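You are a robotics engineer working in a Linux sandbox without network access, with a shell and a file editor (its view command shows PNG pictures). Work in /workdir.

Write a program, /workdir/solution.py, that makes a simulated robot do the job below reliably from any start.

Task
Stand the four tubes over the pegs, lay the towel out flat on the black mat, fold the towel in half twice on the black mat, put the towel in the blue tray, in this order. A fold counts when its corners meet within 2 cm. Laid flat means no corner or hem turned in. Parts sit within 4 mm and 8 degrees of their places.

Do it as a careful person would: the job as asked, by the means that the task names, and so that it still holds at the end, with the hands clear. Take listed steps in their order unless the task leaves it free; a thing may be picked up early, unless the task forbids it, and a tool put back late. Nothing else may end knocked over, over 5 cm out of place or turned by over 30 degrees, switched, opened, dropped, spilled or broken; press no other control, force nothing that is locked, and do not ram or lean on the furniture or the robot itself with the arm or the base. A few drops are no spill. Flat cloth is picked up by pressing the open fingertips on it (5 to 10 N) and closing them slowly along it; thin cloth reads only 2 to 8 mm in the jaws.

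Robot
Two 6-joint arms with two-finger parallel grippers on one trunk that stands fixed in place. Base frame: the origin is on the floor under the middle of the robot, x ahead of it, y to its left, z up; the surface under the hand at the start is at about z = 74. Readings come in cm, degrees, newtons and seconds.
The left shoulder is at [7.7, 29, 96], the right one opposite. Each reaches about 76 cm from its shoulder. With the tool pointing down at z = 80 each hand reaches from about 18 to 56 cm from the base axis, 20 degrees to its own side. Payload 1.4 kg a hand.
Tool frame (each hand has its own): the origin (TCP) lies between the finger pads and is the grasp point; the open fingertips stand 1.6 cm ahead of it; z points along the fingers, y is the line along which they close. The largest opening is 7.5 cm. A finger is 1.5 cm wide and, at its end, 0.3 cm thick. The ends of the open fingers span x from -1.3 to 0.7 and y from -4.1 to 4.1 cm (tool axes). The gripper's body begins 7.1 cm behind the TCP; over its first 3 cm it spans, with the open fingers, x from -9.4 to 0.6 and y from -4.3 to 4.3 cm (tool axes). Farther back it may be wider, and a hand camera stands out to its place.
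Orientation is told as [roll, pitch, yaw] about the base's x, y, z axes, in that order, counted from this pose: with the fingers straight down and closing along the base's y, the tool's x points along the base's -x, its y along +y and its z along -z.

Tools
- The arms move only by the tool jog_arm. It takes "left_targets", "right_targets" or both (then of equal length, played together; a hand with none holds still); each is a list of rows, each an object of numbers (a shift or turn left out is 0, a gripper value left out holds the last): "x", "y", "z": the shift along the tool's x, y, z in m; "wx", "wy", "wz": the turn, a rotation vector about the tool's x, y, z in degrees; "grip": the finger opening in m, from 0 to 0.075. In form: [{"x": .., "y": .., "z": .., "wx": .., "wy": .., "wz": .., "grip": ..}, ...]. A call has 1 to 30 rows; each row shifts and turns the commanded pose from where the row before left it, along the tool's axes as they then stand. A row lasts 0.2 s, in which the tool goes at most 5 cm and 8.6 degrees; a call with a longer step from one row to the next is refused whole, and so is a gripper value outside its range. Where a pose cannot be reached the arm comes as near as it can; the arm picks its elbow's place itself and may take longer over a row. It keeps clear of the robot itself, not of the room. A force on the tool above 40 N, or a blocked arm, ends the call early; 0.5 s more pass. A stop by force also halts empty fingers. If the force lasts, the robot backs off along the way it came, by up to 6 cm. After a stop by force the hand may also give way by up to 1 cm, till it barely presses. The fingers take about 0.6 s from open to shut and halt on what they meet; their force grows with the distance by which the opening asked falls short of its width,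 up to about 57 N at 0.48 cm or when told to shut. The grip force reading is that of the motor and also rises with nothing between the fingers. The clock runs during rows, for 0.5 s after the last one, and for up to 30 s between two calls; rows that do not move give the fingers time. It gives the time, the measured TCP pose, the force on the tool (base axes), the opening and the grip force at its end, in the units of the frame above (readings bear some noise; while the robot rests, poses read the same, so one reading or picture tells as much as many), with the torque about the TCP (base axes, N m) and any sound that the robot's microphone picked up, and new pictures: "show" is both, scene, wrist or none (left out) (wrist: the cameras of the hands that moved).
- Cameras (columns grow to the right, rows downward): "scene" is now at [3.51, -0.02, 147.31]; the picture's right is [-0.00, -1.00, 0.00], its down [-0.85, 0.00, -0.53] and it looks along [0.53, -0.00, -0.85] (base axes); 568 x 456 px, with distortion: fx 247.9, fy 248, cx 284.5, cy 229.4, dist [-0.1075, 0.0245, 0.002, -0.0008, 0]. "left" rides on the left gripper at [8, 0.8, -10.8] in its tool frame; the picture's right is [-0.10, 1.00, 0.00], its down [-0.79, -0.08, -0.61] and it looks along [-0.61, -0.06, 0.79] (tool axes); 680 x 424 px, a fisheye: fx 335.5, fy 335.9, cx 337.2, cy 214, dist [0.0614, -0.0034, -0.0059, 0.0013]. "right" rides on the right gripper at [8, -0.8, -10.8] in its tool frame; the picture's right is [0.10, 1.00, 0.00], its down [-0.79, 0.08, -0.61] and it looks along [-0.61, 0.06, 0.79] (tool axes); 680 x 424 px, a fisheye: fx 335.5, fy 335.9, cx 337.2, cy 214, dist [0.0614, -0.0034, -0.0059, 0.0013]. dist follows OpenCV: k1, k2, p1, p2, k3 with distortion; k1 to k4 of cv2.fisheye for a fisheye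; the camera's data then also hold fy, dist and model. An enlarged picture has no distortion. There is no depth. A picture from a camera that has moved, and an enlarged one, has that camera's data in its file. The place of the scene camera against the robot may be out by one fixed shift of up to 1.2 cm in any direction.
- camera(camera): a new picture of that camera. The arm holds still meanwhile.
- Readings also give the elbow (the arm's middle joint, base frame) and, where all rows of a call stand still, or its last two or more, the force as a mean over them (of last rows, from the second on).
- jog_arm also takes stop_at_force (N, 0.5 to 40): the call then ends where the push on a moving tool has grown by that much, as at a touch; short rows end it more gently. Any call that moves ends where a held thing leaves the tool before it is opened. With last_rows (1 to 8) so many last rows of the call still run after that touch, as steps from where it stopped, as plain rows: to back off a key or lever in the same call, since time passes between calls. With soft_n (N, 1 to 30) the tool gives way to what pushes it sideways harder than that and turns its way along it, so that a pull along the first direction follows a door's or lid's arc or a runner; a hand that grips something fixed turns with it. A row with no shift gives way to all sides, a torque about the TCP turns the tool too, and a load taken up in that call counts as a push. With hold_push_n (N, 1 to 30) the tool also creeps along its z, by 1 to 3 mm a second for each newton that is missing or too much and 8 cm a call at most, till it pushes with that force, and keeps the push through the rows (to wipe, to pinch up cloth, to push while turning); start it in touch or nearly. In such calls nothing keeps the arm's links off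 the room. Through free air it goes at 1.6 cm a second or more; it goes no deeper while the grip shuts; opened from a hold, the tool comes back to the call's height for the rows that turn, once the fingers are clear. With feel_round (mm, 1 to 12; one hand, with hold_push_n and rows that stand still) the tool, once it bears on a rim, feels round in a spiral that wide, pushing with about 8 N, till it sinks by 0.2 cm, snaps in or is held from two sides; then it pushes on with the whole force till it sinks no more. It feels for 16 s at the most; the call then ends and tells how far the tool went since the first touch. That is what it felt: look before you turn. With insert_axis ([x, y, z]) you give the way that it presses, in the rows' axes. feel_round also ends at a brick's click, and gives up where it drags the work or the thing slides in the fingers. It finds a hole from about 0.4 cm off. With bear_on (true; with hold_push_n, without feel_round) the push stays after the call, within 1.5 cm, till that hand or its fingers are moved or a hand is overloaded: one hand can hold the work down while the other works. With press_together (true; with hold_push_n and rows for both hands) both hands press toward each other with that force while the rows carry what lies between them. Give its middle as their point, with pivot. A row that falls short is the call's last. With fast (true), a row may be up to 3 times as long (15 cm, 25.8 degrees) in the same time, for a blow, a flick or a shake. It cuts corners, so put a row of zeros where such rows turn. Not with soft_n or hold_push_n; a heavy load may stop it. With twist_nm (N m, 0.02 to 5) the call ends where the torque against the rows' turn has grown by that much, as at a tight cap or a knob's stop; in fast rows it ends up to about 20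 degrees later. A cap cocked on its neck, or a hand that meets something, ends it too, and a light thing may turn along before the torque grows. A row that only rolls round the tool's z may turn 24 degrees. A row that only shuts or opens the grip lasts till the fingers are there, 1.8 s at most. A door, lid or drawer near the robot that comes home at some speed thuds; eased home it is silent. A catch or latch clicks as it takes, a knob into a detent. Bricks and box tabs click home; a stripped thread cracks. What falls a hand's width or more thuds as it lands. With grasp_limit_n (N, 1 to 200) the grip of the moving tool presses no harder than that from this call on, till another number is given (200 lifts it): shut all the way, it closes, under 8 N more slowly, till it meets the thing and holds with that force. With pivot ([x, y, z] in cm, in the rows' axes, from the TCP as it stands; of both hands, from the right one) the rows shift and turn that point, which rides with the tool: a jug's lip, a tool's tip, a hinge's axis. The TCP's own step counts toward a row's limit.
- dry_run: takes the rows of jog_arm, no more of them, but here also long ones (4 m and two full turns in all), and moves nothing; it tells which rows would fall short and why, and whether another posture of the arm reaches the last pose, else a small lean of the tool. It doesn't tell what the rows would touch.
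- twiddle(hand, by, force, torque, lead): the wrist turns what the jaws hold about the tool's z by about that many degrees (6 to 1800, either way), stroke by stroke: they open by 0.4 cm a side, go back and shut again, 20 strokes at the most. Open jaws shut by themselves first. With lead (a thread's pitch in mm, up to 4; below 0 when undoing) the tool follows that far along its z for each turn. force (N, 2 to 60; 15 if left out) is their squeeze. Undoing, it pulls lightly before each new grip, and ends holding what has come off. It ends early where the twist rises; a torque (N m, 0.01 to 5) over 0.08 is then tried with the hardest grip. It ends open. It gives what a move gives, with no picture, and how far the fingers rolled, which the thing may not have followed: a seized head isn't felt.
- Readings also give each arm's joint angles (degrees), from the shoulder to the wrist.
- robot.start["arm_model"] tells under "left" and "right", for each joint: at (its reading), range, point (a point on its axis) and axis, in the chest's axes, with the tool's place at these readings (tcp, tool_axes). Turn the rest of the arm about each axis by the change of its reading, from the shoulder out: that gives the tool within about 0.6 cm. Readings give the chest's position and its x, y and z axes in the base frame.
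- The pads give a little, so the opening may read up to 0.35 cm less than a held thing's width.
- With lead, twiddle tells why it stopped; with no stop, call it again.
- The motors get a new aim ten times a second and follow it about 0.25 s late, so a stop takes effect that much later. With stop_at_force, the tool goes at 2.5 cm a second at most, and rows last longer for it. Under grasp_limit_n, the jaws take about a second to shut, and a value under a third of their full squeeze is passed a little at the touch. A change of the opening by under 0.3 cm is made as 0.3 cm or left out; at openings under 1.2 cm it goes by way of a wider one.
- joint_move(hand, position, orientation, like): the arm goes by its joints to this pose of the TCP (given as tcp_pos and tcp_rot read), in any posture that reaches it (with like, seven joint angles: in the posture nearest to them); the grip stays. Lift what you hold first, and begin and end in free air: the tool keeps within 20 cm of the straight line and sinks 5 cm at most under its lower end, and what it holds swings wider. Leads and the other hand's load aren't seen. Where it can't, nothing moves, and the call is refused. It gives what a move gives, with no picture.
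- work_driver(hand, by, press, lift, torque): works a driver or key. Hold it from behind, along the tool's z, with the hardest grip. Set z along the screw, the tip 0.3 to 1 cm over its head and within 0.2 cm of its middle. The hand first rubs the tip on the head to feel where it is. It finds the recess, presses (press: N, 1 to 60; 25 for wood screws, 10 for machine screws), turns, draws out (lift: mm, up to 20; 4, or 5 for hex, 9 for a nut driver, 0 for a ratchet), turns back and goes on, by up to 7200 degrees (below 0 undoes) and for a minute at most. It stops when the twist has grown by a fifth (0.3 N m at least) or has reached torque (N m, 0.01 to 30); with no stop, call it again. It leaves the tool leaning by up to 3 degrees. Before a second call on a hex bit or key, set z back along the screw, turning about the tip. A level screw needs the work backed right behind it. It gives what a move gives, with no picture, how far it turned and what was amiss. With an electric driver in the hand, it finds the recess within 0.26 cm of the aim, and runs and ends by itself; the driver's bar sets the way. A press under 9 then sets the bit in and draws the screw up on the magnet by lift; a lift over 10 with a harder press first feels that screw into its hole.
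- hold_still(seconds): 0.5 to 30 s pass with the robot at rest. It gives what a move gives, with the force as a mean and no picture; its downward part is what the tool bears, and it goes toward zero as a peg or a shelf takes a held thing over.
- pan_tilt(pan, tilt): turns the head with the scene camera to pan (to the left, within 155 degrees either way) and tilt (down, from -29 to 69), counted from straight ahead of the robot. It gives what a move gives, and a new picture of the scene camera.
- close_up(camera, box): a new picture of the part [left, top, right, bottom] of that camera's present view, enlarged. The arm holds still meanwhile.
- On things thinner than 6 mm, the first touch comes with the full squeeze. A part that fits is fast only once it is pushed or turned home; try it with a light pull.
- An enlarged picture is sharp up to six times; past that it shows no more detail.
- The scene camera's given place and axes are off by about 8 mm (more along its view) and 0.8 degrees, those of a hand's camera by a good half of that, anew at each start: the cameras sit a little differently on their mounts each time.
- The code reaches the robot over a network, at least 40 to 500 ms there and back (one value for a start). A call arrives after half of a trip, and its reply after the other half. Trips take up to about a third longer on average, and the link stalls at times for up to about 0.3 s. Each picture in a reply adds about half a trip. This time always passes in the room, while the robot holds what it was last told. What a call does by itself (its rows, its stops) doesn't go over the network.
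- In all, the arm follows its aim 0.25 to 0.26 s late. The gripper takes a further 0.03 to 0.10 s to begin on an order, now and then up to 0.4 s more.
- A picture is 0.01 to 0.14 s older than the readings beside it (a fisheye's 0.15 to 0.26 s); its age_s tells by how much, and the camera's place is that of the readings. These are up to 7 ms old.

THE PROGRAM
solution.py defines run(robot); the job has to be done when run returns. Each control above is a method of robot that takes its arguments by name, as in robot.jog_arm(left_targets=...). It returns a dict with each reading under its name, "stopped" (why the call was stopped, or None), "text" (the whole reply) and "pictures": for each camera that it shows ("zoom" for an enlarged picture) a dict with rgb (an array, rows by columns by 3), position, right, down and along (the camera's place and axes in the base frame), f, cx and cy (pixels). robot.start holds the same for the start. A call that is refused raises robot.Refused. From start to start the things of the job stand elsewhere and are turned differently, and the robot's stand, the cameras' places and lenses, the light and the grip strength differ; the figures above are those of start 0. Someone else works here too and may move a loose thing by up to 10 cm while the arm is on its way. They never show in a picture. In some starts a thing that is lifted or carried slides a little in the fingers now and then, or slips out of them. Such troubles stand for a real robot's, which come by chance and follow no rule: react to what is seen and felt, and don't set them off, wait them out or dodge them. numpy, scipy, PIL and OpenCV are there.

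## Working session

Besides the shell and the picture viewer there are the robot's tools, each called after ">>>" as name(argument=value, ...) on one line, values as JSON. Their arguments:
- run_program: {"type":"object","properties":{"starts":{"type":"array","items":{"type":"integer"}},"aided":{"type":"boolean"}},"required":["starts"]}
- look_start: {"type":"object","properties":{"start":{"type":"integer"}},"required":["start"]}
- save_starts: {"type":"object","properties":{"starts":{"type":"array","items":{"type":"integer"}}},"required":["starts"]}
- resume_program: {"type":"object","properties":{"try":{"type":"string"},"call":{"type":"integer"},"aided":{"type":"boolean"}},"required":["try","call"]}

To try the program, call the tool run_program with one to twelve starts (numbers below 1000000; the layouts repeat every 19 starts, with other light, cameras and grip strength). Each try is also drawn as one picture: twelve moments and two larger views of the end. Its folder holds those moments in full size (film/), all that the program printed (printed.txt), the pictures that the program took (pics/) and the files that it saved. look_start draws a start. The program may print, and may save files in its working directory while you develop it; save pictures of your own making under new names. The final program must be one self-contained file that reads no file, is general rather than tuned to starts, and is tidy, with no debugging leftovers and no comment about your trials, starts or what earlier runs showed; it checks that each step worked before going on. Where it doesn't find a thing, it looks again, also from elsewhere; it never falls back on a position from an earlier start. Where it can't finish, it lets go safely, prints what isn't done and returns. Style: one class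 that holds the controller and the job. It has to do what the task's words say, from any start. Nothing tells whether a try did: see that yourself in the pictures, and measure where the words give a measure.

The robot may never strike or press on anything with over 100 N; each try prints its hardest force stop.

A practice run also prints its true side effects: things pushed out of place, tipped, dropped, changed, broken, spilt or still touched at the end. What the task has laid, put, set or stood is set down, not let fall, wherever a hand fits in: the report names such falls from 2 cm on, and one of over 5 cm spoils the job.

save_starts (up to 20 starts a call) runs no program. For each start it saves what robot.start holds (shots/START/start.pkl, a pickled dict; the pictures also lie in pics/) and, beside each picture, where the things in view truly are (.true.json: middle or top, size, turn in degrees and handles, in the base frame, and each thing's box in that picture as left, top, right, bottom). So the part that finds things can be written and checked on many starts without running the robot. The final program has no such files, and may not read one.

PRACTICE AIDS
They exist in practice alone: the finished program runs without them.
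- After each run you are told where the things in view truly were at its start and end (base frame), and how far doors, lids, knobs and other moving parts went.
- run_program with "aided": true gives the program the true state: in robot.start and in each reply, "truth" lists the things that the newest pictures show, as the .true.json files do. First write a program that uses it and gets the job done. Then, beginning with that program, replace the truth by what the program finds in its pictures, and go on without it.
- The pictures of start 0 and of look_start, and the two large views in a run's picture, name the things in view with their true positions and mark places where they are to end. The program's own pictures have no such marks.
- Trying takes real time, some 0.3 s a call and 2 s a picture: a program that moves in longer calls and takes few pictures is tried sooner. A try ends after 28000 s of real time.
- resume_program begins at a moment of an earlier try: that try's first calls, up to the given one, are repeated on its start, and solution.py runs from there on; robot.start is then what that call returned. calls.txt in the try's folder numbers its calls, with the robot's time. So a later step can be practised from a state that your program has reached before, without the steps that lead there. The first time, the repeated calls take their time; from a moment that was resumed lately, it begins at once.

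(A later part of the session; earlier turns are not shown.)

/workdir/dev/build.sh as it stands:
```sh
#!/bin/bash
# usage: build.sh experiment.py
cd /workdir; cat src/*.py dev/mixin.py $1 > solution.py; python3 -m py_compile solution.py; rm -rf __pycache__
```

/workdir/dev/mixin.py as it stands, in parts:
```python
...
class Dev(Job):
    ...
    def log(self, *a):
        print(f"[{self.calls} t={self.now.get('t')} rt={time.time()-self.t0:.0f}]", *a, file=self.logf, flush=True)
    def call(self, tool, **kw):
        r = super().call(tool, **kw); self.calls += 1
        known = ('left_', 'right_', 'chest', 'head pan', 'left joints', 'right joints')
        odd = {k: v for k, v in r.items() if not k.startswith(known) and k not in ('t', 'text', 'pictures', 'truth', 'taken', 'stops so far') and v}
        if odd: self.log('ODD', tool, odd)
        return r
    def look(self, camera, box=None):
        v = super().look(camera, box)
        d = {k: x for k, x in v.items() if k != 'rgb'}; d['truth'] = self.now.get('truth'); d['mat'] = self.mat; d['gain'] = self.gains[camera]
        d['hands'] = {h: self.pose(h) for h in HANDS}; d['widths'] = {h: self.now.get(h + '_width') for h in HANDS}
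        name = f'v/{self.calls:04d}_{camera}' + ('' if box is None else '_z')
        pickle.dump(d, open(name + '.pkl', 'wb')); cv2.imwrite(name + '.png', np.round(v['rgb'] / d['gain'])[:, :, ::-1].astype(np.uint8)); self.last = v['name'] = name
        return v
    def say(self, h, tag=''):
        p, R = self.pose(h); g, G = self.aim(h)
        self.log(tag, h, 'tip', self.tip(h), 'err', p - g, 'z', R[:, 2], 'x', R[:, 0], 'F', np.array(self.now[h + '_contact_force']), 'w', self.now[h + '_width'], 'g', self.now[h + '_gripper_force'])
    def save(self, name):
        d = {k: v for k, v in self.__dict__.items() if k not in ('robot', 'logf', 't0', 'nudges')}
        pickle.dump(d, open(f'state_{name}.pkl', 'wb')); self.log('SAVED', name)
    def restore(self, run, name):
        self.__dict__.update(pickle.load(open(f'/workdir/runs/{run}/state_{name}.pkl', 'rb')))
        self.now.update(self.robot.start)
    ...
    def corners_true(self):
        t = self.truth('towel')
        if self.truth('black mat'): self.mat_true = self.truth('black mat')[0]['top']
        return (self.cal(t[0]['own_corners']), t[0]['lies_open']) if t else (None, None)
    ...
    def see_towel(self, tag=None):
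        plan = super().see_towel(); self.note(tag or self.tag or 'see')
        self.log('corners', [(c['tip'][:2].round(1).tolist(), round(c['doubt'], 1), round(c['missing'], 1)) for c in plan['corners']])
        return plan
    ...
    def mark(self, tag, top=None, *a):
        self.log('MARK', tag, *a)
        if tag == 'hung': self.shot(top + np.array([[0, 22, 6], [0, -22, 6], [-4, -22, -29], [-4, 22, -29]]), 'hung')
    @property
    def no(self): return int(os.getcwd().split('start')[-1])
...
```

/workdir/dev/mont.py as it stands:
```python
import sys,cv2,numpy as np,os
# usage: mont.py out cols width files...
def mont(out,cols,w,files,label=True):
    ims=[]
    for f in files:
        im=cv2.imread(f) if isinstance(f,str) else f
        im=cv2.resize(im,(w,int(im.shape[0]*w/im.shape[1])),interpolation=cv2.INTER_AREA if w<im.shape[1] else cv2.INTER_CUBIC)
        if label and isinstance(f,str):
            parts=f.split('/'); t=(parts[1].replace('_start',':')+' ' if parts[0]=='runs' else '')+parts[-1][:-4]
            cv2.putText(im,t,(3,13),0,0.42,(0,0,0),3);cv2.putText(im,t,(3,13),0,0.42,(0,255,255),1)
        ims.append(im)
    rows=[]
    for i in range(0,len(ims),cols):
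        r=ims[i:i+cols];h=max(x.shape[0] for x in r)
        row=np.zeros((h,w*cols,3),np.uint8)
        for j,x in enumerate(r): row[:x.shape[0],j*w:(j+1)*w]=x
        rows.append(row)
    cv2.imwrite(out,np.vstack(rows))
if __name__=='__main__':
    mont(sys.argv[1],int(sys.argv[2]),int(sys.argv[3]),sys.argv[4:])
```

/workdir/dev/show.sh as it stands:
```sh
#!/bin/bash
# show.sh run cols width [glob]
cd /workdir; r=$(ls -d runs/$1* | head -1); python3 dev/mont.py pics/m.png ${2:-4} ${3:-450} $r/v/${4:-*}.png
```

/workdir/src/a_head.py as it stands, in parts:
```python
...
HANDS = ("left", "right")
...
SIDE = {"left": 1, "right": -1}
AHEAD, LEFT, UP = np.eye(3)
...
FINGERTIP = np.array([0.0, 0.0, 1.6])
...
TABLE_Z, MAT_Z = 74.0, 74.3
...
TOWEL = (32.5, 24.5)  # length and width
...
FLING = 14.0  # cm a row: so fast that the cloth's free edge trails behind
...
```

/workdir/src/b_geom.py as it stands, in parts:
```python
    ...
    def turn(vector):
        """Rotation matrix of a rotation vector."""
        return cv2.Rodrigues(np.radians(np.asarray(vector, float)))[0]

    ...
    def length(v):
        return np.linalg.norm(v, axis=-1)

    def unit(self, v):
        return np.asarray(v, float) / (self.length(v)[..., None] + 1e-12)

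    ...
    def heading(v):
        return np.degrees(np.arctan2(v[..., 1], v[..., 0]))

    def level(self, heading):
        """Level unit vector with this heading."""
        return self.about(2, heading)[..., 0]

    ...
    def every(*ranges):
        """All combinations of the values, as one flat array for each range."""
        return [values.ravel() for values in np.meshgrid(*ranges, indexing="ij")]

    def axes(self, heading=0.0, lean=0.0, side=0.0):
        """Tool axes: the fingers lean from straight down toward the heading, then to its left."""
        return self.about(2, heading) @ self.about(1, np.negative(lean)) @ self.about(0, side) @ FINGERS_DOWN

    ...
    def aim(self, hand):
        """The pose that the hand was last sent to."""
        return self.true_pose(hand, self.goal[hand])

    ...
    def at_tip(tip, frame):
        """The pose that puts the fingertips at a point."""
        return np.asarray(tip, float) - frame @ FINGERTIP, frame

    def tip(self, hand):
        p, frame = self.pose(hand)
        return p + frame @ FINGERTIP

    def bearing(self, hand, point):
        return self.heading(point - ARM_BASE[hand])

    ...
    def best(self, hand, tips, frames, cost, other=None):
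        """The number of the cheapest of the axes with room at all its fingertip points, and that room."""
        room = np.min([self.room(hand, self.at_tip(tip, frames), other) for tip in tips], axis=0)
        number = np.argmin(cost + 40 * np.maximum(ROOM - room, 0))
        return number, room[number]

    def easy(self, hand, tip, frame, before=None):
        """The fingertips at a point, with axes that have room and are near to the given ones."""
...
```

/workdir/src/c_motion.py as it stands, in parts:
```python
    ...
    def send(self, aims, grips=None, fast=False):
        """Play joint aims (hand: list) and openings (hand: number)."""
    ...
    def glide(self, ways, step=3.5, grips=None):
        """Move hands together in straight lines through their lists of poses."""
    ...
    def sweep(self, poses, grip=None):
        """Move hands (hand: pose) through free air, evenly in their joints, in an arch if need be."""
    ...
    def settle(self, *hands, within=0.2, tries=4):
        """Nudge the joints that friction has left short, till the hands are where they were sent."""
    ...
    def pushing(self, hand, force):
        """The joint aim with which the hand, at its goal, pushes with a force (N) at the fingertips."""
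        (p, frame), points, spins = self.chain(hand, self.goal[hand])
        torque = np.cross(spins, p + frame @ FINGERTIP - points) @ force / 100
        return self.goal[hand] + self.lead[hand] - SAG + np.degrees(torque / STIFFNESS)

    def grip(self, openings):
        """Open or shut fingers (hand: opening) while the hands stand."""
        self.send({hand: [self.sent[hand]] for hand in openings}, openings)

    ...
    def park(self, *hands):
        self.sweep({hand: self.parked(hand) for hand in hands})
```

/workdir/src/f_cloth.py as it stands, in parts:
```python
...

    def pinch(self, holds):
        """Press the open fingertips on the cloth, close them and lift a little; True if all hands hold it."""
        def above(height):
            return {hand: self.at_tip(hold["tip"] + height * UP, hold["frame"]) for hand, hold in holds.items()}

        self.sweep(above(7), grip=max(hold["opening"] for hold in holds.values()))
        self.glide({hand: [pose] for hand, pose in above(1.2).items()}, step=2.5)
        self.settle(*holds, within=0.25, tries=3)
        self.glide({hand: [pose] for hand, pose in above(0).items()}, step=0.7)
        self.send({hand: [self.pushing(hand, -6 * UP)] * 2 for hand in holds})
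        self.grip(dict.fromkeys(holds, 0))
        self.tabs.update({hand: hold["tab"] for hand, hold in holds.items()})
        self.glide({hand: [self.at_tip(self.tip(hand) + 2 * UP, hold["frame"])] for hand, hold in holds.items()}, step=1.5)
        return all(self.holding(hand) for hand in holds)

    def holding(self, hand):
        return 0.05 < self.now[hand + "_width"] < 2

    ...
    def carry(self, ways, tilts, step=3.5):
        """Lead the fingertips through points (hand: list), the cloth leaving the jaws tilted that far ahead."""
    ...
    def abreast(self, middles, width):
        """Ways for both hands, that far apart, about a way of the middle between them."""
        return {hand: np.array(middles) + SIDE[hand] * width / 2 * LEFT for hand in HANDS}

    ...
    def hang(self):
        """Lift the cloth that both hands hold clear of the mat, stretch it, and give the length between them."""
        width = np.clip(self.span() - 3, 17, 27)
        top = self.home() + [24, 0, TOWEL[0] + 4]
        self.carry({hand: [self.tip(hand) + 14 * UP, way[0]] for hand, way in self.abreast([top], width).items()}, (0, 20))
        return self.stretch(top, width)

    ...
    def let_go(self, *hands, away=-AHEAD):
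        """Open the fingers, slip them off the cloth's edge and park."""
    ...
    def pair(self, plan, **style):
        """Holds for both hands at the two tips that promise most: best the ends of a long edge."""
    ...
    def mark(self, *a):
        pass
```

```bash
cd /workdir; python3 - <<'E'
import re
s=open('src/f_cloth.py').read()
old=s[s.index("    def pinch(self, holds):"):s.index("    def holding(self")]
new='''    def pinch(self, holds, force=10, slow=True):
        """Press the open fingertips on the cloth, close them slowly and lift a little; True if all hands hold it."""
        def above(height):
            return {hand: self.at_tip(hold["tip"] + height * UP, hold["frame"]) for hand, hold in holds.items()}

        self.sweep(above(7), grip=max(hold["opening"] for hold in holds.values()))
        self.glide({hand: [pose] for hand, pose in above(1.2).items()}, step=2.5)
        self.settle(*holds, within=0.25, tries=3)
        self.glide({hand: [pose] for hand, pose in above(0).items()}, step=0.7)
        self.send({hand: [self.pushing(hand, -force * UP)] * 2 for hand in holds})
        for limit in (7.5, 200)[not slow:]:
            self.call("jog_arm", grasp_limit_n=limit, **{hand + "_targets": [{"grip": 0}] for hand in holds})
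        self.mark("shut", holds)
        self.tabs.update({hand: hold["tab"] for hand, hold in holds.items()})
        self.glide({hand: [self.at_tip(self.tip(hand) + 2 * UP, hold["frame"])] for hand, hold in holds.items()}, step=1.5)
        return all(self.holding(hand) for hand in holds)

'''
s=s.replace(old,new)
open('src/f_cloth.py','w').write(s)
s=open('dev/mixin.py').read()
s=s.replace("""    def pinch(self, holds):
        ok = super().pinch(holds)""","""    def pinch(self, holds, **kw):
        ok = super().pinch(holds, **kw)""").replace("self.log('MARK', tag, *a)","self.log('MARK', tag, *a)\n        if tag == 'shut' and getattr(self, 'wrist', 0):\n            for h in top: self.look(h, [240, 110, 440, 235])")
open('dev/mixin.py','w').write(s)
E
cat > dev/e23.py <<'E'
def edge_hold(j,hand,point,inward,deep=2.5,opening=3.5,dip=1.5,other=None):
    off,flip,lean=j.every(range(-20,21,10),(90,-90),range(-30,61,10))
    hd=j.heading(inward)+off; U=j.level(hd); F=j.axes(hd+flip,lean)
    F=Rotation.from_rotvec(-dip*np.cross(UP,U),degrees=True).as_matrix()@F
    tips=np.r_[point[:2],MAT_Z]+(deep-opening/2)*U
    cost=0.3*np.abs(lean)+np.abs(off)-5*j.level(hd+flip)@j.level(j.bearing(hand,tips[0]))
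    i,room=j.best(hand,[tips,tips+7*UP],F,cost,other)
    j.log('hold',hand,off[i],flip[i],lean[i],room)
    return dict(tip=tips[i],frame=F[i],room=room,tab=None,opening=opening)
def fold_over(j,holds,ends,shape,step=2.0):
    ways={}
    for h,H in holds.items():
        a,b=H['tip'],ends[h]; L=j.length(b-a); axis=np.cross(j.unit(b-a),UP); F=H['frame']; ways[h]=[]
        for s,z,t in shape:
            ways[h].append(j.easy(h,a+s*(b-a)+max(z*L,1.2)*UP,j.turn(-t*axis)@H['frame'],F)); F=ways[h][-1][1]
    j.glide(ways,step); j.settle(*holds)
    for h in holds: j.say(h,'end')
def release(j,holds,back):
    j.grip(dict.fromkeys(holds,2.0)); ways={}
    for h in holds:
        p,F=j.aim(h); t=p+F@FINGERTIP
        ways[h]=[j.at_tip(t+2*back+1.5*UP,F),j.easy(h,t+2*back+10*UP,F)]
    j.glide(ways,1.5); j.park(*holds)
def main(j):
    j.restore('036_start65','lay2'); j.wrist=1
    plan=j.see_towel('a'); C=sorted([c['tip'] for c in plan['corners']],key=lambda p:p[0]); j.log(C)
    near=dict(zip(('right','left'),sorted(C[:2],key=lambda p:p[1]))); far=dict(zip(('right','left'),sorted(C[2:],key=lambda p:p[1])))
    u=j.unit(near['left']+near['right']-far['left']-far['right']); w=j.unit(far['right']-far['left'])
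    holds={h:edge_hold(j,h,far[h]+SIDE[h]*1.5*w,u) for h in HANDS}
    j.pinch(holds); j.mark('shut',holds)
    mid=(near['left']+near['right'])/2; span=holds['left']['tip']-holds['right']['tip']; d=j.unit(near['left']-near['right'])*j.length(span)
    ends={h:np.r_[(mid+SIDE[h]*d/2-1.5*u)[:2],MAT_Z] for h in HANDS}
    fold_over(j,holds,ends,[(0.1,0.15,-10),(0.3,0.33,0),(0.5,0.4,10),(0.75,0.27,25),(0.95,0.12,30),(1,0,30)])
    j.mark('shut',holds); j.see_towel('held'); j.save('held')
    release(j,holds,u); j.see_towel('fold1'); j.save('fold1')
E
dev/build.sh dev/e23.py
```

```text
(no output)
```

>>> resume_program(try="036_start65", call=111, aided=true)

```text
start 65: the program ran to its end; ended at 162 s after 1 calls; force stops 0; side effects: none; picture: runs/042_start65/film.png
truly, at the start (base frame, cm): peg drainer middle [56.8, -33.1, 76.5], turned -3.0 degrees; rinsed tube middle [21.6, -37.2, 77.3], turned 68.0 degrees; rinsed tube middle [35.2, -32.7, 77.3], turned -135.0 degrees; rinsed tube middle [22.6, -29.1, 77.3], turned -106.0 degrees; rinsed tube middle [28.1, -28.7, 77.3], turned -147.0 degrees; towel middle [57.5, 33.2, 75.9], its own corners [[52.4, 38.0, 77.2], [53.5, 23.8, 74.5], [66.7, 25.6, 74.5], [63.7, 42.4, 74.8]], 30% lying open; black mat top [38.0, -1.5, 74.3], turned -90.0 degrees; tray top [28.6, 34.4, 74.4], turned -86.0 degrees; blue tray middle [28.6, 34.4, 75.1], turned -86.0 degrees
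truly, at the end (base frame, cm): peg drainer middle [56.8, -33.1, 76.5], turned -3.0 degrees; rinsed tube middle [21.6, -37.2, 77.3], turned 68.0 degrees; rinsed tube middle [35.2, -32.7, 77.3], turned -135.0 degrees; rinsed tube middle [22.6, -29.1, 77.3], turned -106.0 degrees; rinsed tube middle [28.1, -28.7, 77.3], turned -147.0 degrees; towel middle [38.9, -0.2, 74.4], its own corners [[52.1, -17.7, 74.7], [52.1, 16.0, 74.4], [28.0, 16.1, 75.5], [27.3, -15.4, 75.3]], 100% lying open; black mat top [38.0, -1.5, 74.3], turned -90.0 degrees; tray top [28.6, 34.4, 74.4], turned -86.0 degrees; blue tray middle [28.6, 34.4, 75.1], turned -86.0 degrees
CRASH KeyError('left')
```

```bash
cd /workdir; cut -c1-260 runs/042*/log.txt; dev/show.sh 042 3 600
```

```text
[112 t=161.8 rt=1] shot v/0112_scene_z a [[52.6, -18.2, 74.7], [52.9, 15.5, 74.4], [28.8, 15.8, 75.5], [27.8, -15.7, 75.3]] 1.0 [33.7  24.13 31.51 24.91]
[112 t=161.8 rt=1] corners [([53.0, 15.7], np.float64(0.5), np.float64(0.2)), ([52.9, -18.2], np.float64(0.7), np.float64(-0.0)), ([26.6, -17.1], np.float64(2.2), np.float64(1.3))]
[112 t=161.8 rt=1] [array([ 26.61, -17.12,  74.6 ]), array([ 52.88, -18.23,  74.6 ]), array([53.  , 15.67, 74.6 ])]
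[112 t=161.8 rt=1] CRASH Traceback (most recent call last):
  File "solution.py", line 900, in run
    try: main(j)
         ~~~~^^^
  File "solution.py", line 930, in main
    u=j.unit(near['left']+near['right']-far['left']-far['right']); w=j.unit(far['right']-far['left'])
                                        ~~~^^^^^^^^
KeyError: 'left'
```

View /workdir/pics/m.png

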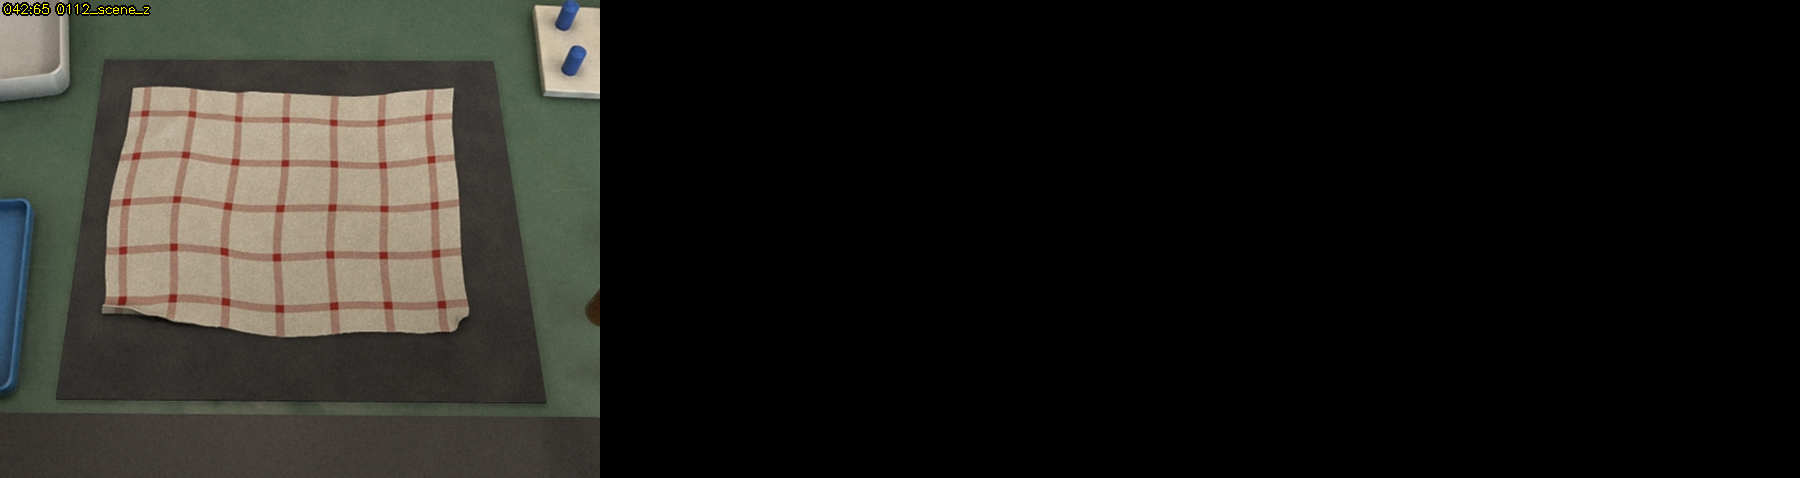

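```bash
cd /workdir; python3 - <<'E'
s=open('dev/e23.py').read()
s=s.replace("C=sorted([c['tip'] for c in plan['corners']],key=lambda p:p[0])","C=sorted(j.corners_true()[0]*[1,1,0]+MAT_Z*UP,key=lambda p:p[0])")
open('dev/e23.py','w').write(s)
E
dev/build.sh dev/e23.py
```

```text
(no output)
```

>>> resume_program(try="036_start65", call=111, aided=true)

```text
start 65: the program ran to its end; ended at 191 s after 23 calls; force stops 0; side effects: none; picture: runs/043_start65/film.png
truly, at the start (base frame, cm): peg drainer middle [56.8, -33.1, 76.5], turned -3.0 degrees; rinsed tube middle [21.6, -37.2, 77.3], turned 68.0 degrees; rinsed tube middle [35.2, -32.7, 77.3], turned -135.0 degrees; rinsed tube middle [22.6, -29.1, 77.3], turned -106.0 degrees; rinsed tube middle [28.1, -28.7, 77.3], turned -147.0 degrees; towel middle [57.5, 33.2, 75.9], its own corners [[52.4, 38.0, 77.2], [53.5, 23.8, 74.5], [66.7, 25.6, 74.5], [63.7, 42.4, 74.8]], 30% lying open; black mat top [38.0, -1.5, 74.3], turned -90.0 degrees; tray top [28.6, 34.4, 74.4], turned -86.0 degrees; blue tray middle [28.6, 34.4, 75.1], turned -86.0 degrees
truly, at the end (base frame, cm): peg drainer middle [56.8, -33.1, 76.5], turned -3.0 degrees; rinsed tube middle [21.6, -37.2, 77.3], turned 68.0 degrees; rinsed tube middle [35.2, -32.7, 77.3], turned -135.0 degrees; rinsed tube middle [22.6, -29.1, 77.3], turned -106.0 degrees; rinsed tube middle [28.1, -28.7, 77.3], turned -147.0 degrees; towel middle [32.4, 0.1, 74.7], its own corners [[25.5, -15.5, 75.8], [27.8, 16.3, 74.9], [27.5, 16.4, 75.5], [26.9, -15.7, 75.4]], 50% lying open; black mat top [38.0, -1.5, 74.3], turned -90.0 degrees; tray top [28.6, 34.4, 74.4], turned -86.0 degrees; blue tray middle [28.6, 34.4, 75.1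], turned -86.0 degrees
```

```bash
cd /workdir; cut -c1-260 runs/043*/log.txt | grep -v MARK; dev/show.sh 043 3 600
```

```text
[112 t=161.8 rt=1] shot v/0112_scene_z a [[52.6, -18.2, 74.7], [52.9, 15.5, 74.4], [28.8, 15.8, 75.5], [27.8, -15.7, 75.3]] 1.0 [33.7  24.13 31.51 24.91]
[112 t=161.8 rt=1] corners [([53.0, 15.7], np.float64(0.5), np.float64(0.2)), ([52.9, -18.2], np.float64(0.7), np.float64(-0.0)), ([26.6, -17.1], np.float64(2.2), np.float64(1.3))]
[112 t=161.8 rt=1] [array([ 27.79, -15.67,  74.3 ]), array([28.78, 15.82, 74.3 ]), array([ 52.56, -18.2 ,  74.3 ]), array([52.87, 15.5 , 74.3 ])]
[112 t=161.8 rt=1] hold left 0 90 0 2.1022239605607687
[112 t=161.8 rt=1] hold right 0 -90 0 2.830925273971232
[122 t=175.8 rt=27] PINCH True room 2.1 at [52.11 14.04 74.3 ] left tip [50.6  14.03 76.05] err [ 0.   -0.13 -0.3 ] z [-0.02 -0.01 -1.  ] x [ 0.05  1.   -0.01] F [ 8.3 -2.5 -1.7] w 0.2 g 52.9
[122 t=175.8 rt=27] PINCH True room 2.8 at [ 51.83 -16.66  74.3 ] right tip [ 50.15 -16.47  75.75] err [-0.13  0.02 -0.37] z [-0.03  0.01 -1.  ] x [-0.06 -1.   -0.  ] F [12.9  5.1 -3.2] w 0.25 g 10.1
[127 t=183.8 rt=54] end left tip [30.4  15.22 75.61] err [ 0.13 -0.1   0.11] z [ 0.29 -0.02 -0.96] x [ 0.06  1.   -0.01] F [-2.5  4.5  1.1] w 0.2 g 53.0
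[127 t=183.8 rt=54] end right tip [ 29.26 -15.25  75.47] err [-0.04  0.1  -0.02] z [ 0.25 -0.19 -0.95] x [-0.33 -0.94  0.11] F [-2.3 -5.   2.3] w 0.25 g 10.2
[130 t=183.8 rt=58] shot v/0130_scene_z held [[28.7, -15.7, 76.8], [30.1, 16.5, 76.3], [28.8, 16.0, 75.5], [27.9, -15.6, 75.3]] 0.5 [32.22  1.61 31.61  1.7 ]
[130 t=183.8 rt=58] corners []
[130 t=183.8 rt=58] SAVED held
[134 t=191.2 rt=72] shot v/0134_scene_z fold1 [[26.0, -15.8, 75.8], [28.6, 16.0, 74.9], [28.3, 16.1, 75.5], [27.4, -16.0, 75.4]] 0.5 [31.9   0.68 32.11  1.47]
[134 t=191.2 rt=72] corners [([28.9, 16.5], np.float64(1.2), np.float64(0.2)), ([26.2, -17.0], np.float64(1.9), np.float64(0.8))]
[134 t=191.2 rt=72] SAVED fold1
```

View /workdir/pics/m.png

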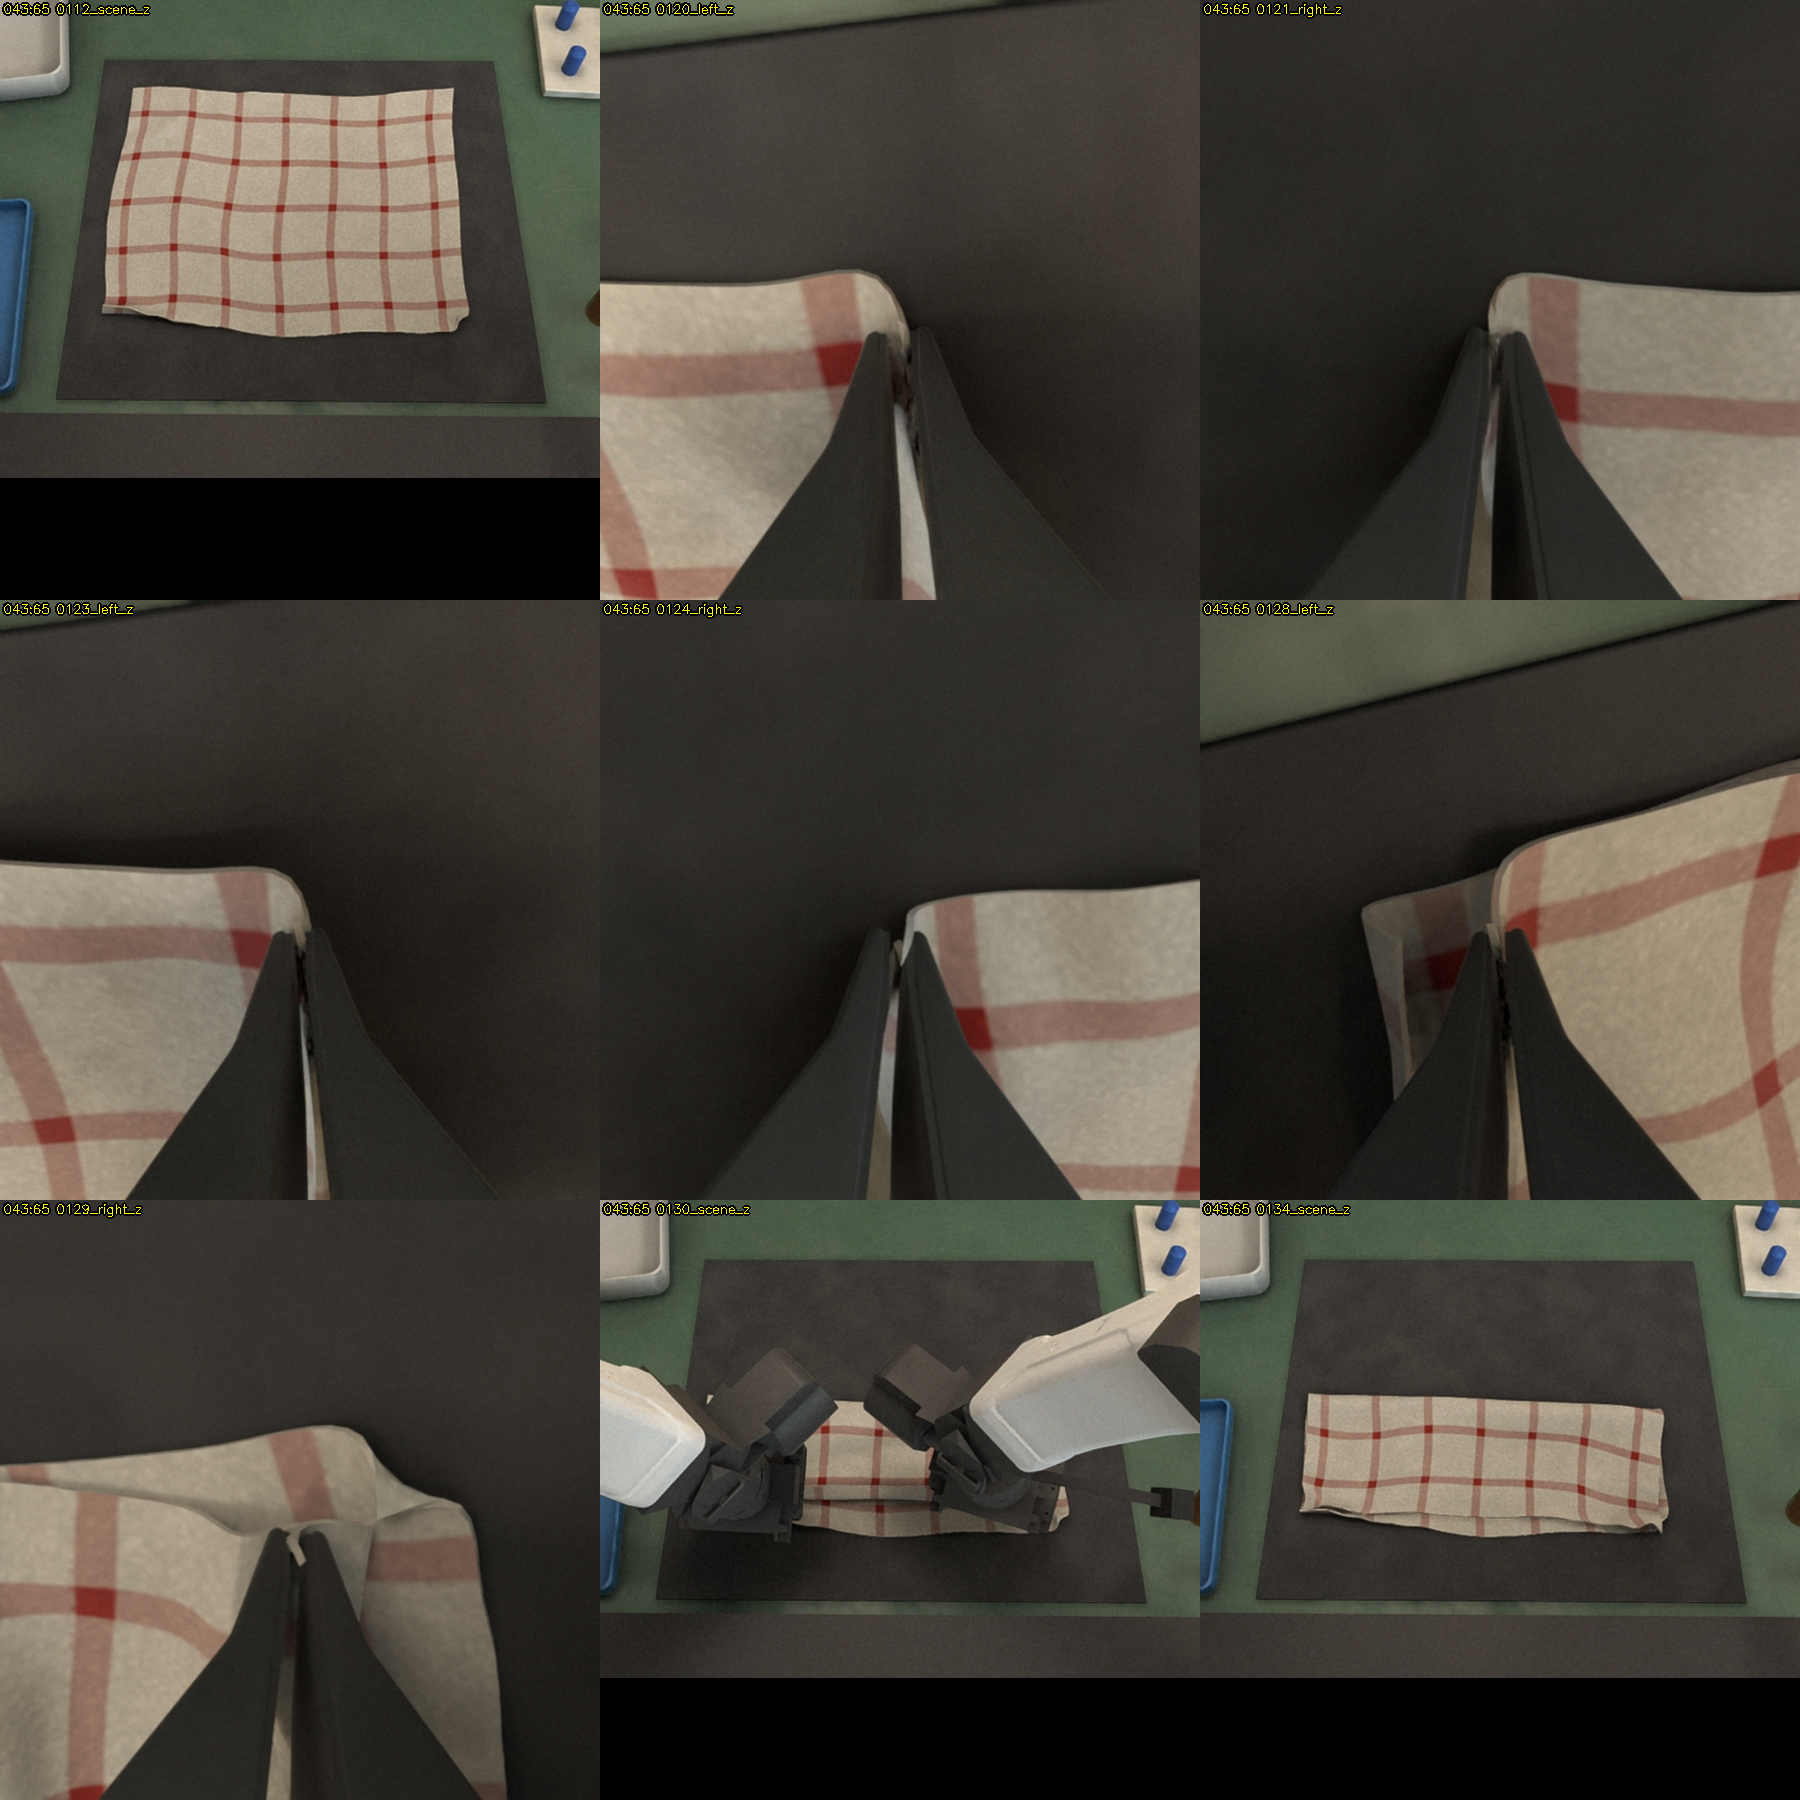

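```bash
cd /workdir; python3 - <<'E'
s=open('dev/e23.py').read()
s=s[:s.index('def main')]
open('dev/fold_lib.py','w').write(s)
open('dev/e24.py','w').write(s+'''
def main(j):
    j.restore('043_start65','fold1'); j.wrist=1
    plan=j.see_towel('a'); P=plan['grid'][plan['cloth']]
    def end(s):
        Q=P[s*P[:,1]>np.max(s*P[:,1])-3]; x=(Q[:,0].max()+Q[:,0].min())/2; Q=Q[abs(Q[:,0]-x)<3]; return np.array([x,s*np.percentile(s*Q[:,1],99),MAT_Z])
    a,b=end(-1),end(1); u=j.unit(b-a); j.log(a,b); h='right'
    holds={h:edge_hold(j,h,a,u,deep=3,opening=4.5)}
    j.pinch(holds); j.mark('shut',holds); j.log(j.now['text'])
    fold_over(j,holds,{h:b-2.3*u},[(0.1,0.15,-10),(0.3,0.33,0),(0.5,0.4,10),(0.75,0.27,25),(0.95,0.12,30),(1,0,30)])
    j.mark('shut',holds); j.see_towel('held'); j.save('held')
    release(j,holds,u); j.see_towel('fold2'); j.save('fold2')
''')
E
dev/build.sh dev/e24.py
```

```text
(no output)
```

>>> resume_program(try="043_start65", call=134, aided=true)

```text
start 65: the program ran to its end; ended at 221 s after 23 calls; force stops 0; side effects: none; picture: runs/044_start65/film.png
truly, at the start (base frame, cm): peg drainer middle [56.8, -33.1, 76.5], turned -3.0 degrees; rinsed tube middle [21.6, -37.2, 77.3], turned 68.0 degrees; rinsed tube middle [35.2, -32.7, 77.3], turned -135.0 degrees; rinsed tube middle [22.6, -29.1, 77.3], turned -106.0 degrees; rinsed tube middle [28.1, -28.7, 77.3], turned -147.0 degrees; towel middle [57.5, 33.2, 75.9], its own corners [[52.4, 38.0, 77.2], [53.5, 23.8, 74.5], [66.7, 25.6, 74.5], [63.7, 42.4, 74.8]], 30% lying open; black mat top [38.0, -1.5, 74.3], turned -90.0 degrees; tray top [28.6, 34.4, 74.4], turned -86.0 degrees; blue tray middle [28.6, 34.4, 75.1], turned -86.0 degrees
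truly, at the end (base frame, cm): peg drainer middle [56.8, -33.1, 76.5], turned -3.0 degrees; rinsed tube middle [21.6, -37.2, 77.3], turned 68.0 degrees; rinsed tube middle [35.2, -32.7, 77.3], turned -135.0 degrees; rinsed tube middle [22.6, -29.1, 77.3], turned -106.0 degrees; rinsed tube middle [28.1, -28.7, 77.3], turned -147.0 degrees; towel middle [33.0, 8.4, 75.0], its own corners [[27.8, 18.0, 75.6], [27.1, 14.9, 74.8], [27.1, 16.0, 74.9], [29.1, 15.8, 74.7]], 27% lying open; black mat top [38.0, -1.5, 74.3], turned -90.0 degrees; tray top [28.6, 34.4, 74.4], turned -86.0 degrees; blue tray middle [28.6, 34.4, 75.1], turned -86.0 degrees
```

```bash
cd /workdir; cut -c1-260 runs/044*/log.txt | grep -v MARK; dev/show.sh 044 3 500
```

```text
[135 t=191.2 rt=1] shot v/0135_scene_z a [[26.0, -15.8, 75.8], [28.6, 16.0, 74.9], [28.3, 16.1, 75.5], [27.4, -16.0, 75.4]] 0.5 [31.9   0.68 32.11  1.47]
[135 t=191.2 rt=1] corners [([29.2, 16.4], np.float64(1.2), np.float64(0.2)), ([26.4, -17.2], np.float64(1.8), np.float64(0.9)), ([40.5, 17.0], np.float64(2.6), np.float64(0.3))]
[135 t=191.2 rt=1] [ 32.7  -17.08  74.3 ] [34.4  16.72 74.3 ]
[135 t=191.2 rt=1] hold right 0 -90 0 3.5313684922282835
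[144 t=204.2 rt=31] PINCH True room 3.5 at [ 32.74 -16.33  74.3 ] right tip [ 32.92 -16.19  76.43] err [ 0.28 -0.02  0.1 ] z [ 0.01  0.03 -1.  ] x [-1.    0.05 -0.01] F [ 3.7 -0.7 -4.3] w 0.22 g 53.5
[145 t=204.2 rt=33] 3.23 times; it has an f, cx and cy of its own
[150 t=213.3 rt=66] end right tip [34.16 14.15 75.48] err [-0.12 -0.27 -0.02] z [ 0.23 -0.11 -0.97] x [-0.95  0.19 -0.25] F [ -5.7 -11.7   3.1] w 0.22 g 52.5
[152 t=213.3 rt=69] shot v/0152_scene_z held [[28.5, 17.4, 75.6], [27.9, 14.6, 74.8], [27.9, 15.7, 74.9], [30.3, 15.7, 74.7]] 0.25 [2.97 1.1  2.41 2.63]
[152 t=213.3 rt=69] corners [([30.3, 15.7], np.float64(1.4), np.float64(0.2)), ([26.3, 0.4], np.float64(2.8), np.float64(-0.0))]
[152 t=213.3 rt=69] SAVED held
[154 t=215.9 rt=77] ODD jog_arm {'right hand out of reach, approached as far as the arm can': "row 1 (row 1: the arm can't take that pose from this posture; short by 2.7 cm and 6.0 degrees)"}
[157 t=221.1 rt=87] shot v/0157_scene_z fold2 [[28.6, 17.7, 75.6], [27.9, 14.6, 74.8], [27.9, 15.7, 74.9], [29.9, 15.5, 74.7]] 0.27 [3.28 1.1  2.02 2.71]
[157 t=221.1 rt=87] corners []
[157 t=221.1 rt=87] SAVED fold2
```

View /workdir/pics/m.png

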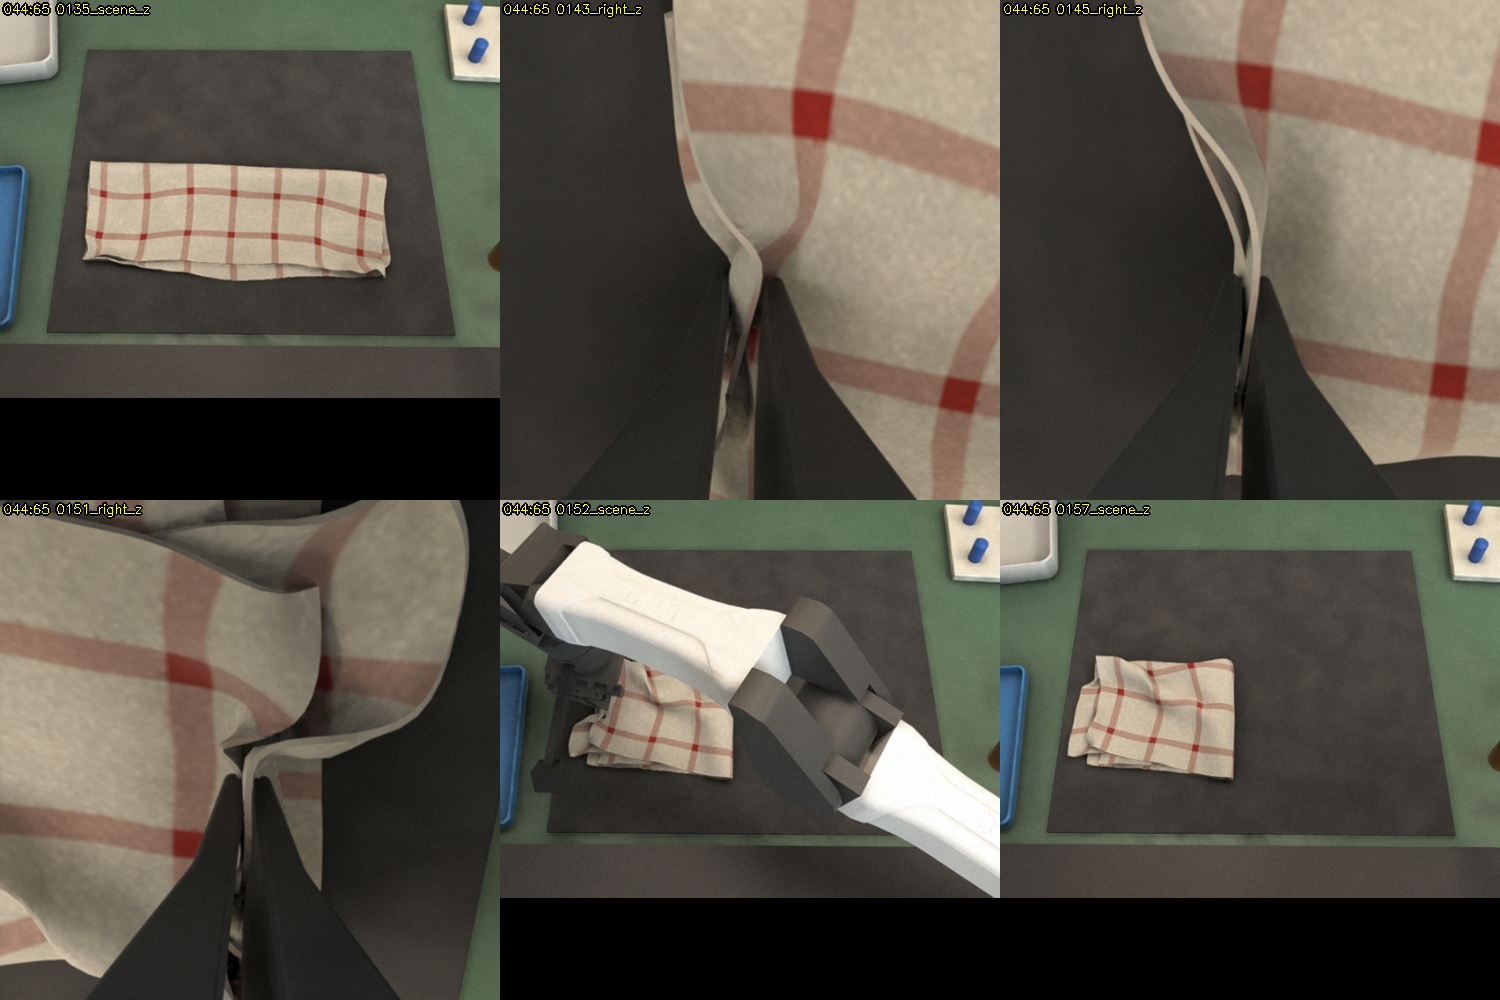

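```bash
cd /workdir; python3 - <<'E'
s=open('dev/fold_lib.py').read()
open('dev/e25.py','w').write(s+'''
def main(j):
    j.restore('036_start65','lay2'); j.wrist=0
    plan=j.see_towel('a'); holds=j.pair(plan,style=(1.2,1.3,3.5,0))
    def above(height): return {h: j.at_tip(H["tip"] + height * UP, H["frame"]) for h, H in holds.items()}
    j.pinch(holds); j.log(j.now['text'])
    w=j.hang(); width=w-0.3; depth=TOWEL[1]
    near = np.array([30.5,j.mat[1],MAT_Z]); top = near + [depth + 3, 0, depth + 4]
    j.carry(j.abreast([top], width), 20); j.call("hold_still", seconds=0.5)
    j.near,j.width=near,width; j.save('hung')
    way = near + np.array([[0.9, 0, 1.03], [0.62, 0, 0.75], [0.32, 0, 0.38], [0.1, 0, 0.17]]) * [depth + 3, 0, depth]
    j.carry(j.abreast(way, width), 30, step=FLING); j.save('high')
    for h in HANDS: j.say(h)
    j.see_towel('high')
    j.let_go(*HANDS,away=-3*AHEAD); j.see_towel('end')
''')
E
dev/build.sh dev/e25.py
```

```text
(no output)
```

>>> resume_program(try="036_start65", call=111, aided=true)

```text
start 65: the program ran to its end; ended at 195 s after 22 calls; force stops 0; side effects: none; picture: runs/045_start65/film.png
truly, at the start (base frame, cm): peg drainer middle [56.8, -33.1, 76.5], turned -3.0 degrees; rinsed tube middle [21.6, -37.2, 77.3], turned 68.0 degrees; rinsed tube middle [35.2, -32.7, 77.3], turned -135.0 degrees; rinsed tube middle [22.6, -29.1, 77.3], turned -106.0 degrees; rinsed tube middle [28.1, -28.7, 77.3], turned -147.0 degrees; towel middle [57.5, 33.2, 75.9], its own corners [[52.4, 38.0, 77.2], [53.5, 23.8, 74.5], [66.7, 25.6, 74.5], [63.7, 42.4, 74.8]], 30% lying open; black mat top [38.0, -1.5, 74.3], turned -90.0 degrees; tray top [28.6, 34.4, 74.4], turned -86.0 degrees; blue tray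 middle [28.6, 34.4, 75.1], turned -86.0 degrees
truly, at the end (base frame, cm): peg drainer middle [56.8, -33.1, 76.5], turned -3.0 degrees; rinsed tube middle [21.6, -37.2, 77.3], turned 68.0 degrees; rinsed tube middle [35.2, -32.7, 77.3], turned -135.0 degrees; rinsed tube middle [22.6, -29.1, 77.3], turned -106.0 degrees; rinsed tube middle [28.1, -28.7, 77.3], turned -147.0 degrees; towel middle [42.8, -0.5, 74.4], its own corners [[30.5, -18.6, 74.9], [29.7, 14.9, 75.6], [54.1, 16.6, 74.4], [56.1, -15.8, 74.4]], 100% lying open; black mat top [38.0, -1.5, 74.3], turned -90.0 degrees; tray top [28.6, 34.4, 74.4], turned -86.0 degrees; blue tray middle [28.6, 34.4, 75.1], turned -86.0 degrees
```

```bash
cd /workdir; cut -c1-260 runs/045*/log.txt | grep -v MARK; dev/show.sh 045 3 500
```

```text
[112 t=161.8 rt=1] shot v/0112_scene_z a [[52.6, -18.2, 74.7], [52.9, 15.5, 74.4], [28.8, 15.8, 75.5], [27.8, -15.7, 75.3]] 1.0 [33.7  24.13 31.51 24.91]
[112 t=161.8 rt=1] corners [([53.0, 15.7], np.float64(0.5), np.float64(0.2)), ([52.9, -18.2], np.float64(0.7), np.float64(-0.0)), ([26.6, -17.1], np.float64(2.2), np.float64(1.3))]
[120 t=175.8 rt=30] PINCH True room 6.2 at [52.25 14.47 74.3 ] left tip [51.48 14.57 76.13] err [-0.28  0.09 -0.36] z [-0.01 -0.17 -0.99] x [-0.01  0.99 -0.17] F [11.3 -3.5 -2.6] w 0.17 g 53.6
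[120 t=175.8 rt=30] PINCH True room 2.9 at [ 52.02 -16.91  74.3 ] right tip [ 51.26 -17.38  75.57] err [-0.47 -0.37 -0.51] z [-0.02 -0.01 -1.  ] x [-0.01 -1.    0.01] F [10.1  4.1 -3.4] w 0.16 g 11.0
[120 t=175.8 rt=30] t: 175.8
left_tcp_pos: [51.0, 15.24, 77.5]
left_tcp_rot: [-3.2, -8.4, -92.1]
left_contact_force: [11.3, -3.5, -2.6]
left_wrist_torque: [-0.08, -0.01, 0.02]
left_width: 0.17
left_gripper_force: 53.6
left_joint angles: [20.0, 59.6, 0.0, 61.3, 59.6, 81.0, -72.3]
left_elbow: [29.31, 21.5, 109.4]
right_tcp_pos: [50.71, -16.33, 77.37]
right_tcp_rot: [-0.6, 1.8, 91.1]
right_contact_force: [10.1, 4.1, -3.4]
right_wrist_torque: [0.06, -0.01, 0.03]
right_width: 0.16
right_gripper_force: 11.0
right_joint angles: [22.7, 58.3, 0.0, 65.4, 56.4, 92.0, -68.4]
right_elbow: [28.62, -20.52, 109.89]
left joints allow a turn about the tool's z of: [40.0, -200.0]
right joints allow a turn about the tool's z of: [190.0, -50.0]
chest position: [0.0, -0.0, 96.01]
chest axes: [[1.0, 0.0, 0.0], [0.0, 1.0, 0.0], [0.0, 0.0, 1.0]]
head pan, tilt: [0.1, 58.0]
[127 t=186.2 rt=61] SAVED hung
[128 t=187.9 rt=68] SAVED high
[128 t=187.9 rt=68]  left tip [32.64 14.09 78.07] err [-0.59 -0.33 -0.39] z [ 0.48 -0.18 -0.86] x [ 0.09  0.98 -0.16] F [-0.2 -1.3  3.9] w 0.16 g 53.0
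[128 t=187.9 rt=68]  right tip [ 32.99 -18.05  77.93] err [-0.25  0.11 -0.53] z [ 0.49  0.01 -0.87] x [ 0.01 -1.   -0.01] F [1.5 1.  2. ] w 0.16 g 9.7
[129 t=187.9 rt=69] shot v/0129_scene_z high [[32.8, -19.4, 77.4], [32.9, 14.7, 77.4], [54.9, 16.1, 74.4], [56.6, -16.3, 74.4]] 0.94 [34.1  22.26 32.46 24.21]
[129 t=187.9 rt=69] corners [([55.3, 16.4], np.float64(1.0), np.float64(0.3)), ([44.7, 16.4], np.float64(1.0), np.float64(0.0)), ([57.2, -17.2], np.float64(1.4), np.float64(0.8)), ([41.2, -14.7], np.float64(2.4), np.float64(-1.2))]
[133 t=195.1 rt=79] shot v/0133_scene_z end [[31.0, -18.9, 74.9], [30.5, 14.6, 75.6], [54.9, 16.1, 74.4], [56.6, -16.3, 74.4]] 1.0 [33.52 24.49 32.46 25.76]
[133 t=195.1 rt=79] corners [([30.8, -18.8], np.float64(0.8), np.float64(0.3)), ([55.2, 16.5], np.float64(0.8), np.float64(0.3)), ([30.2, 14.9], np.float64(1.1), np.float64(0.5)), ([57.3, -17.2], np.float64(1.4), np.float64(0.8))]
```

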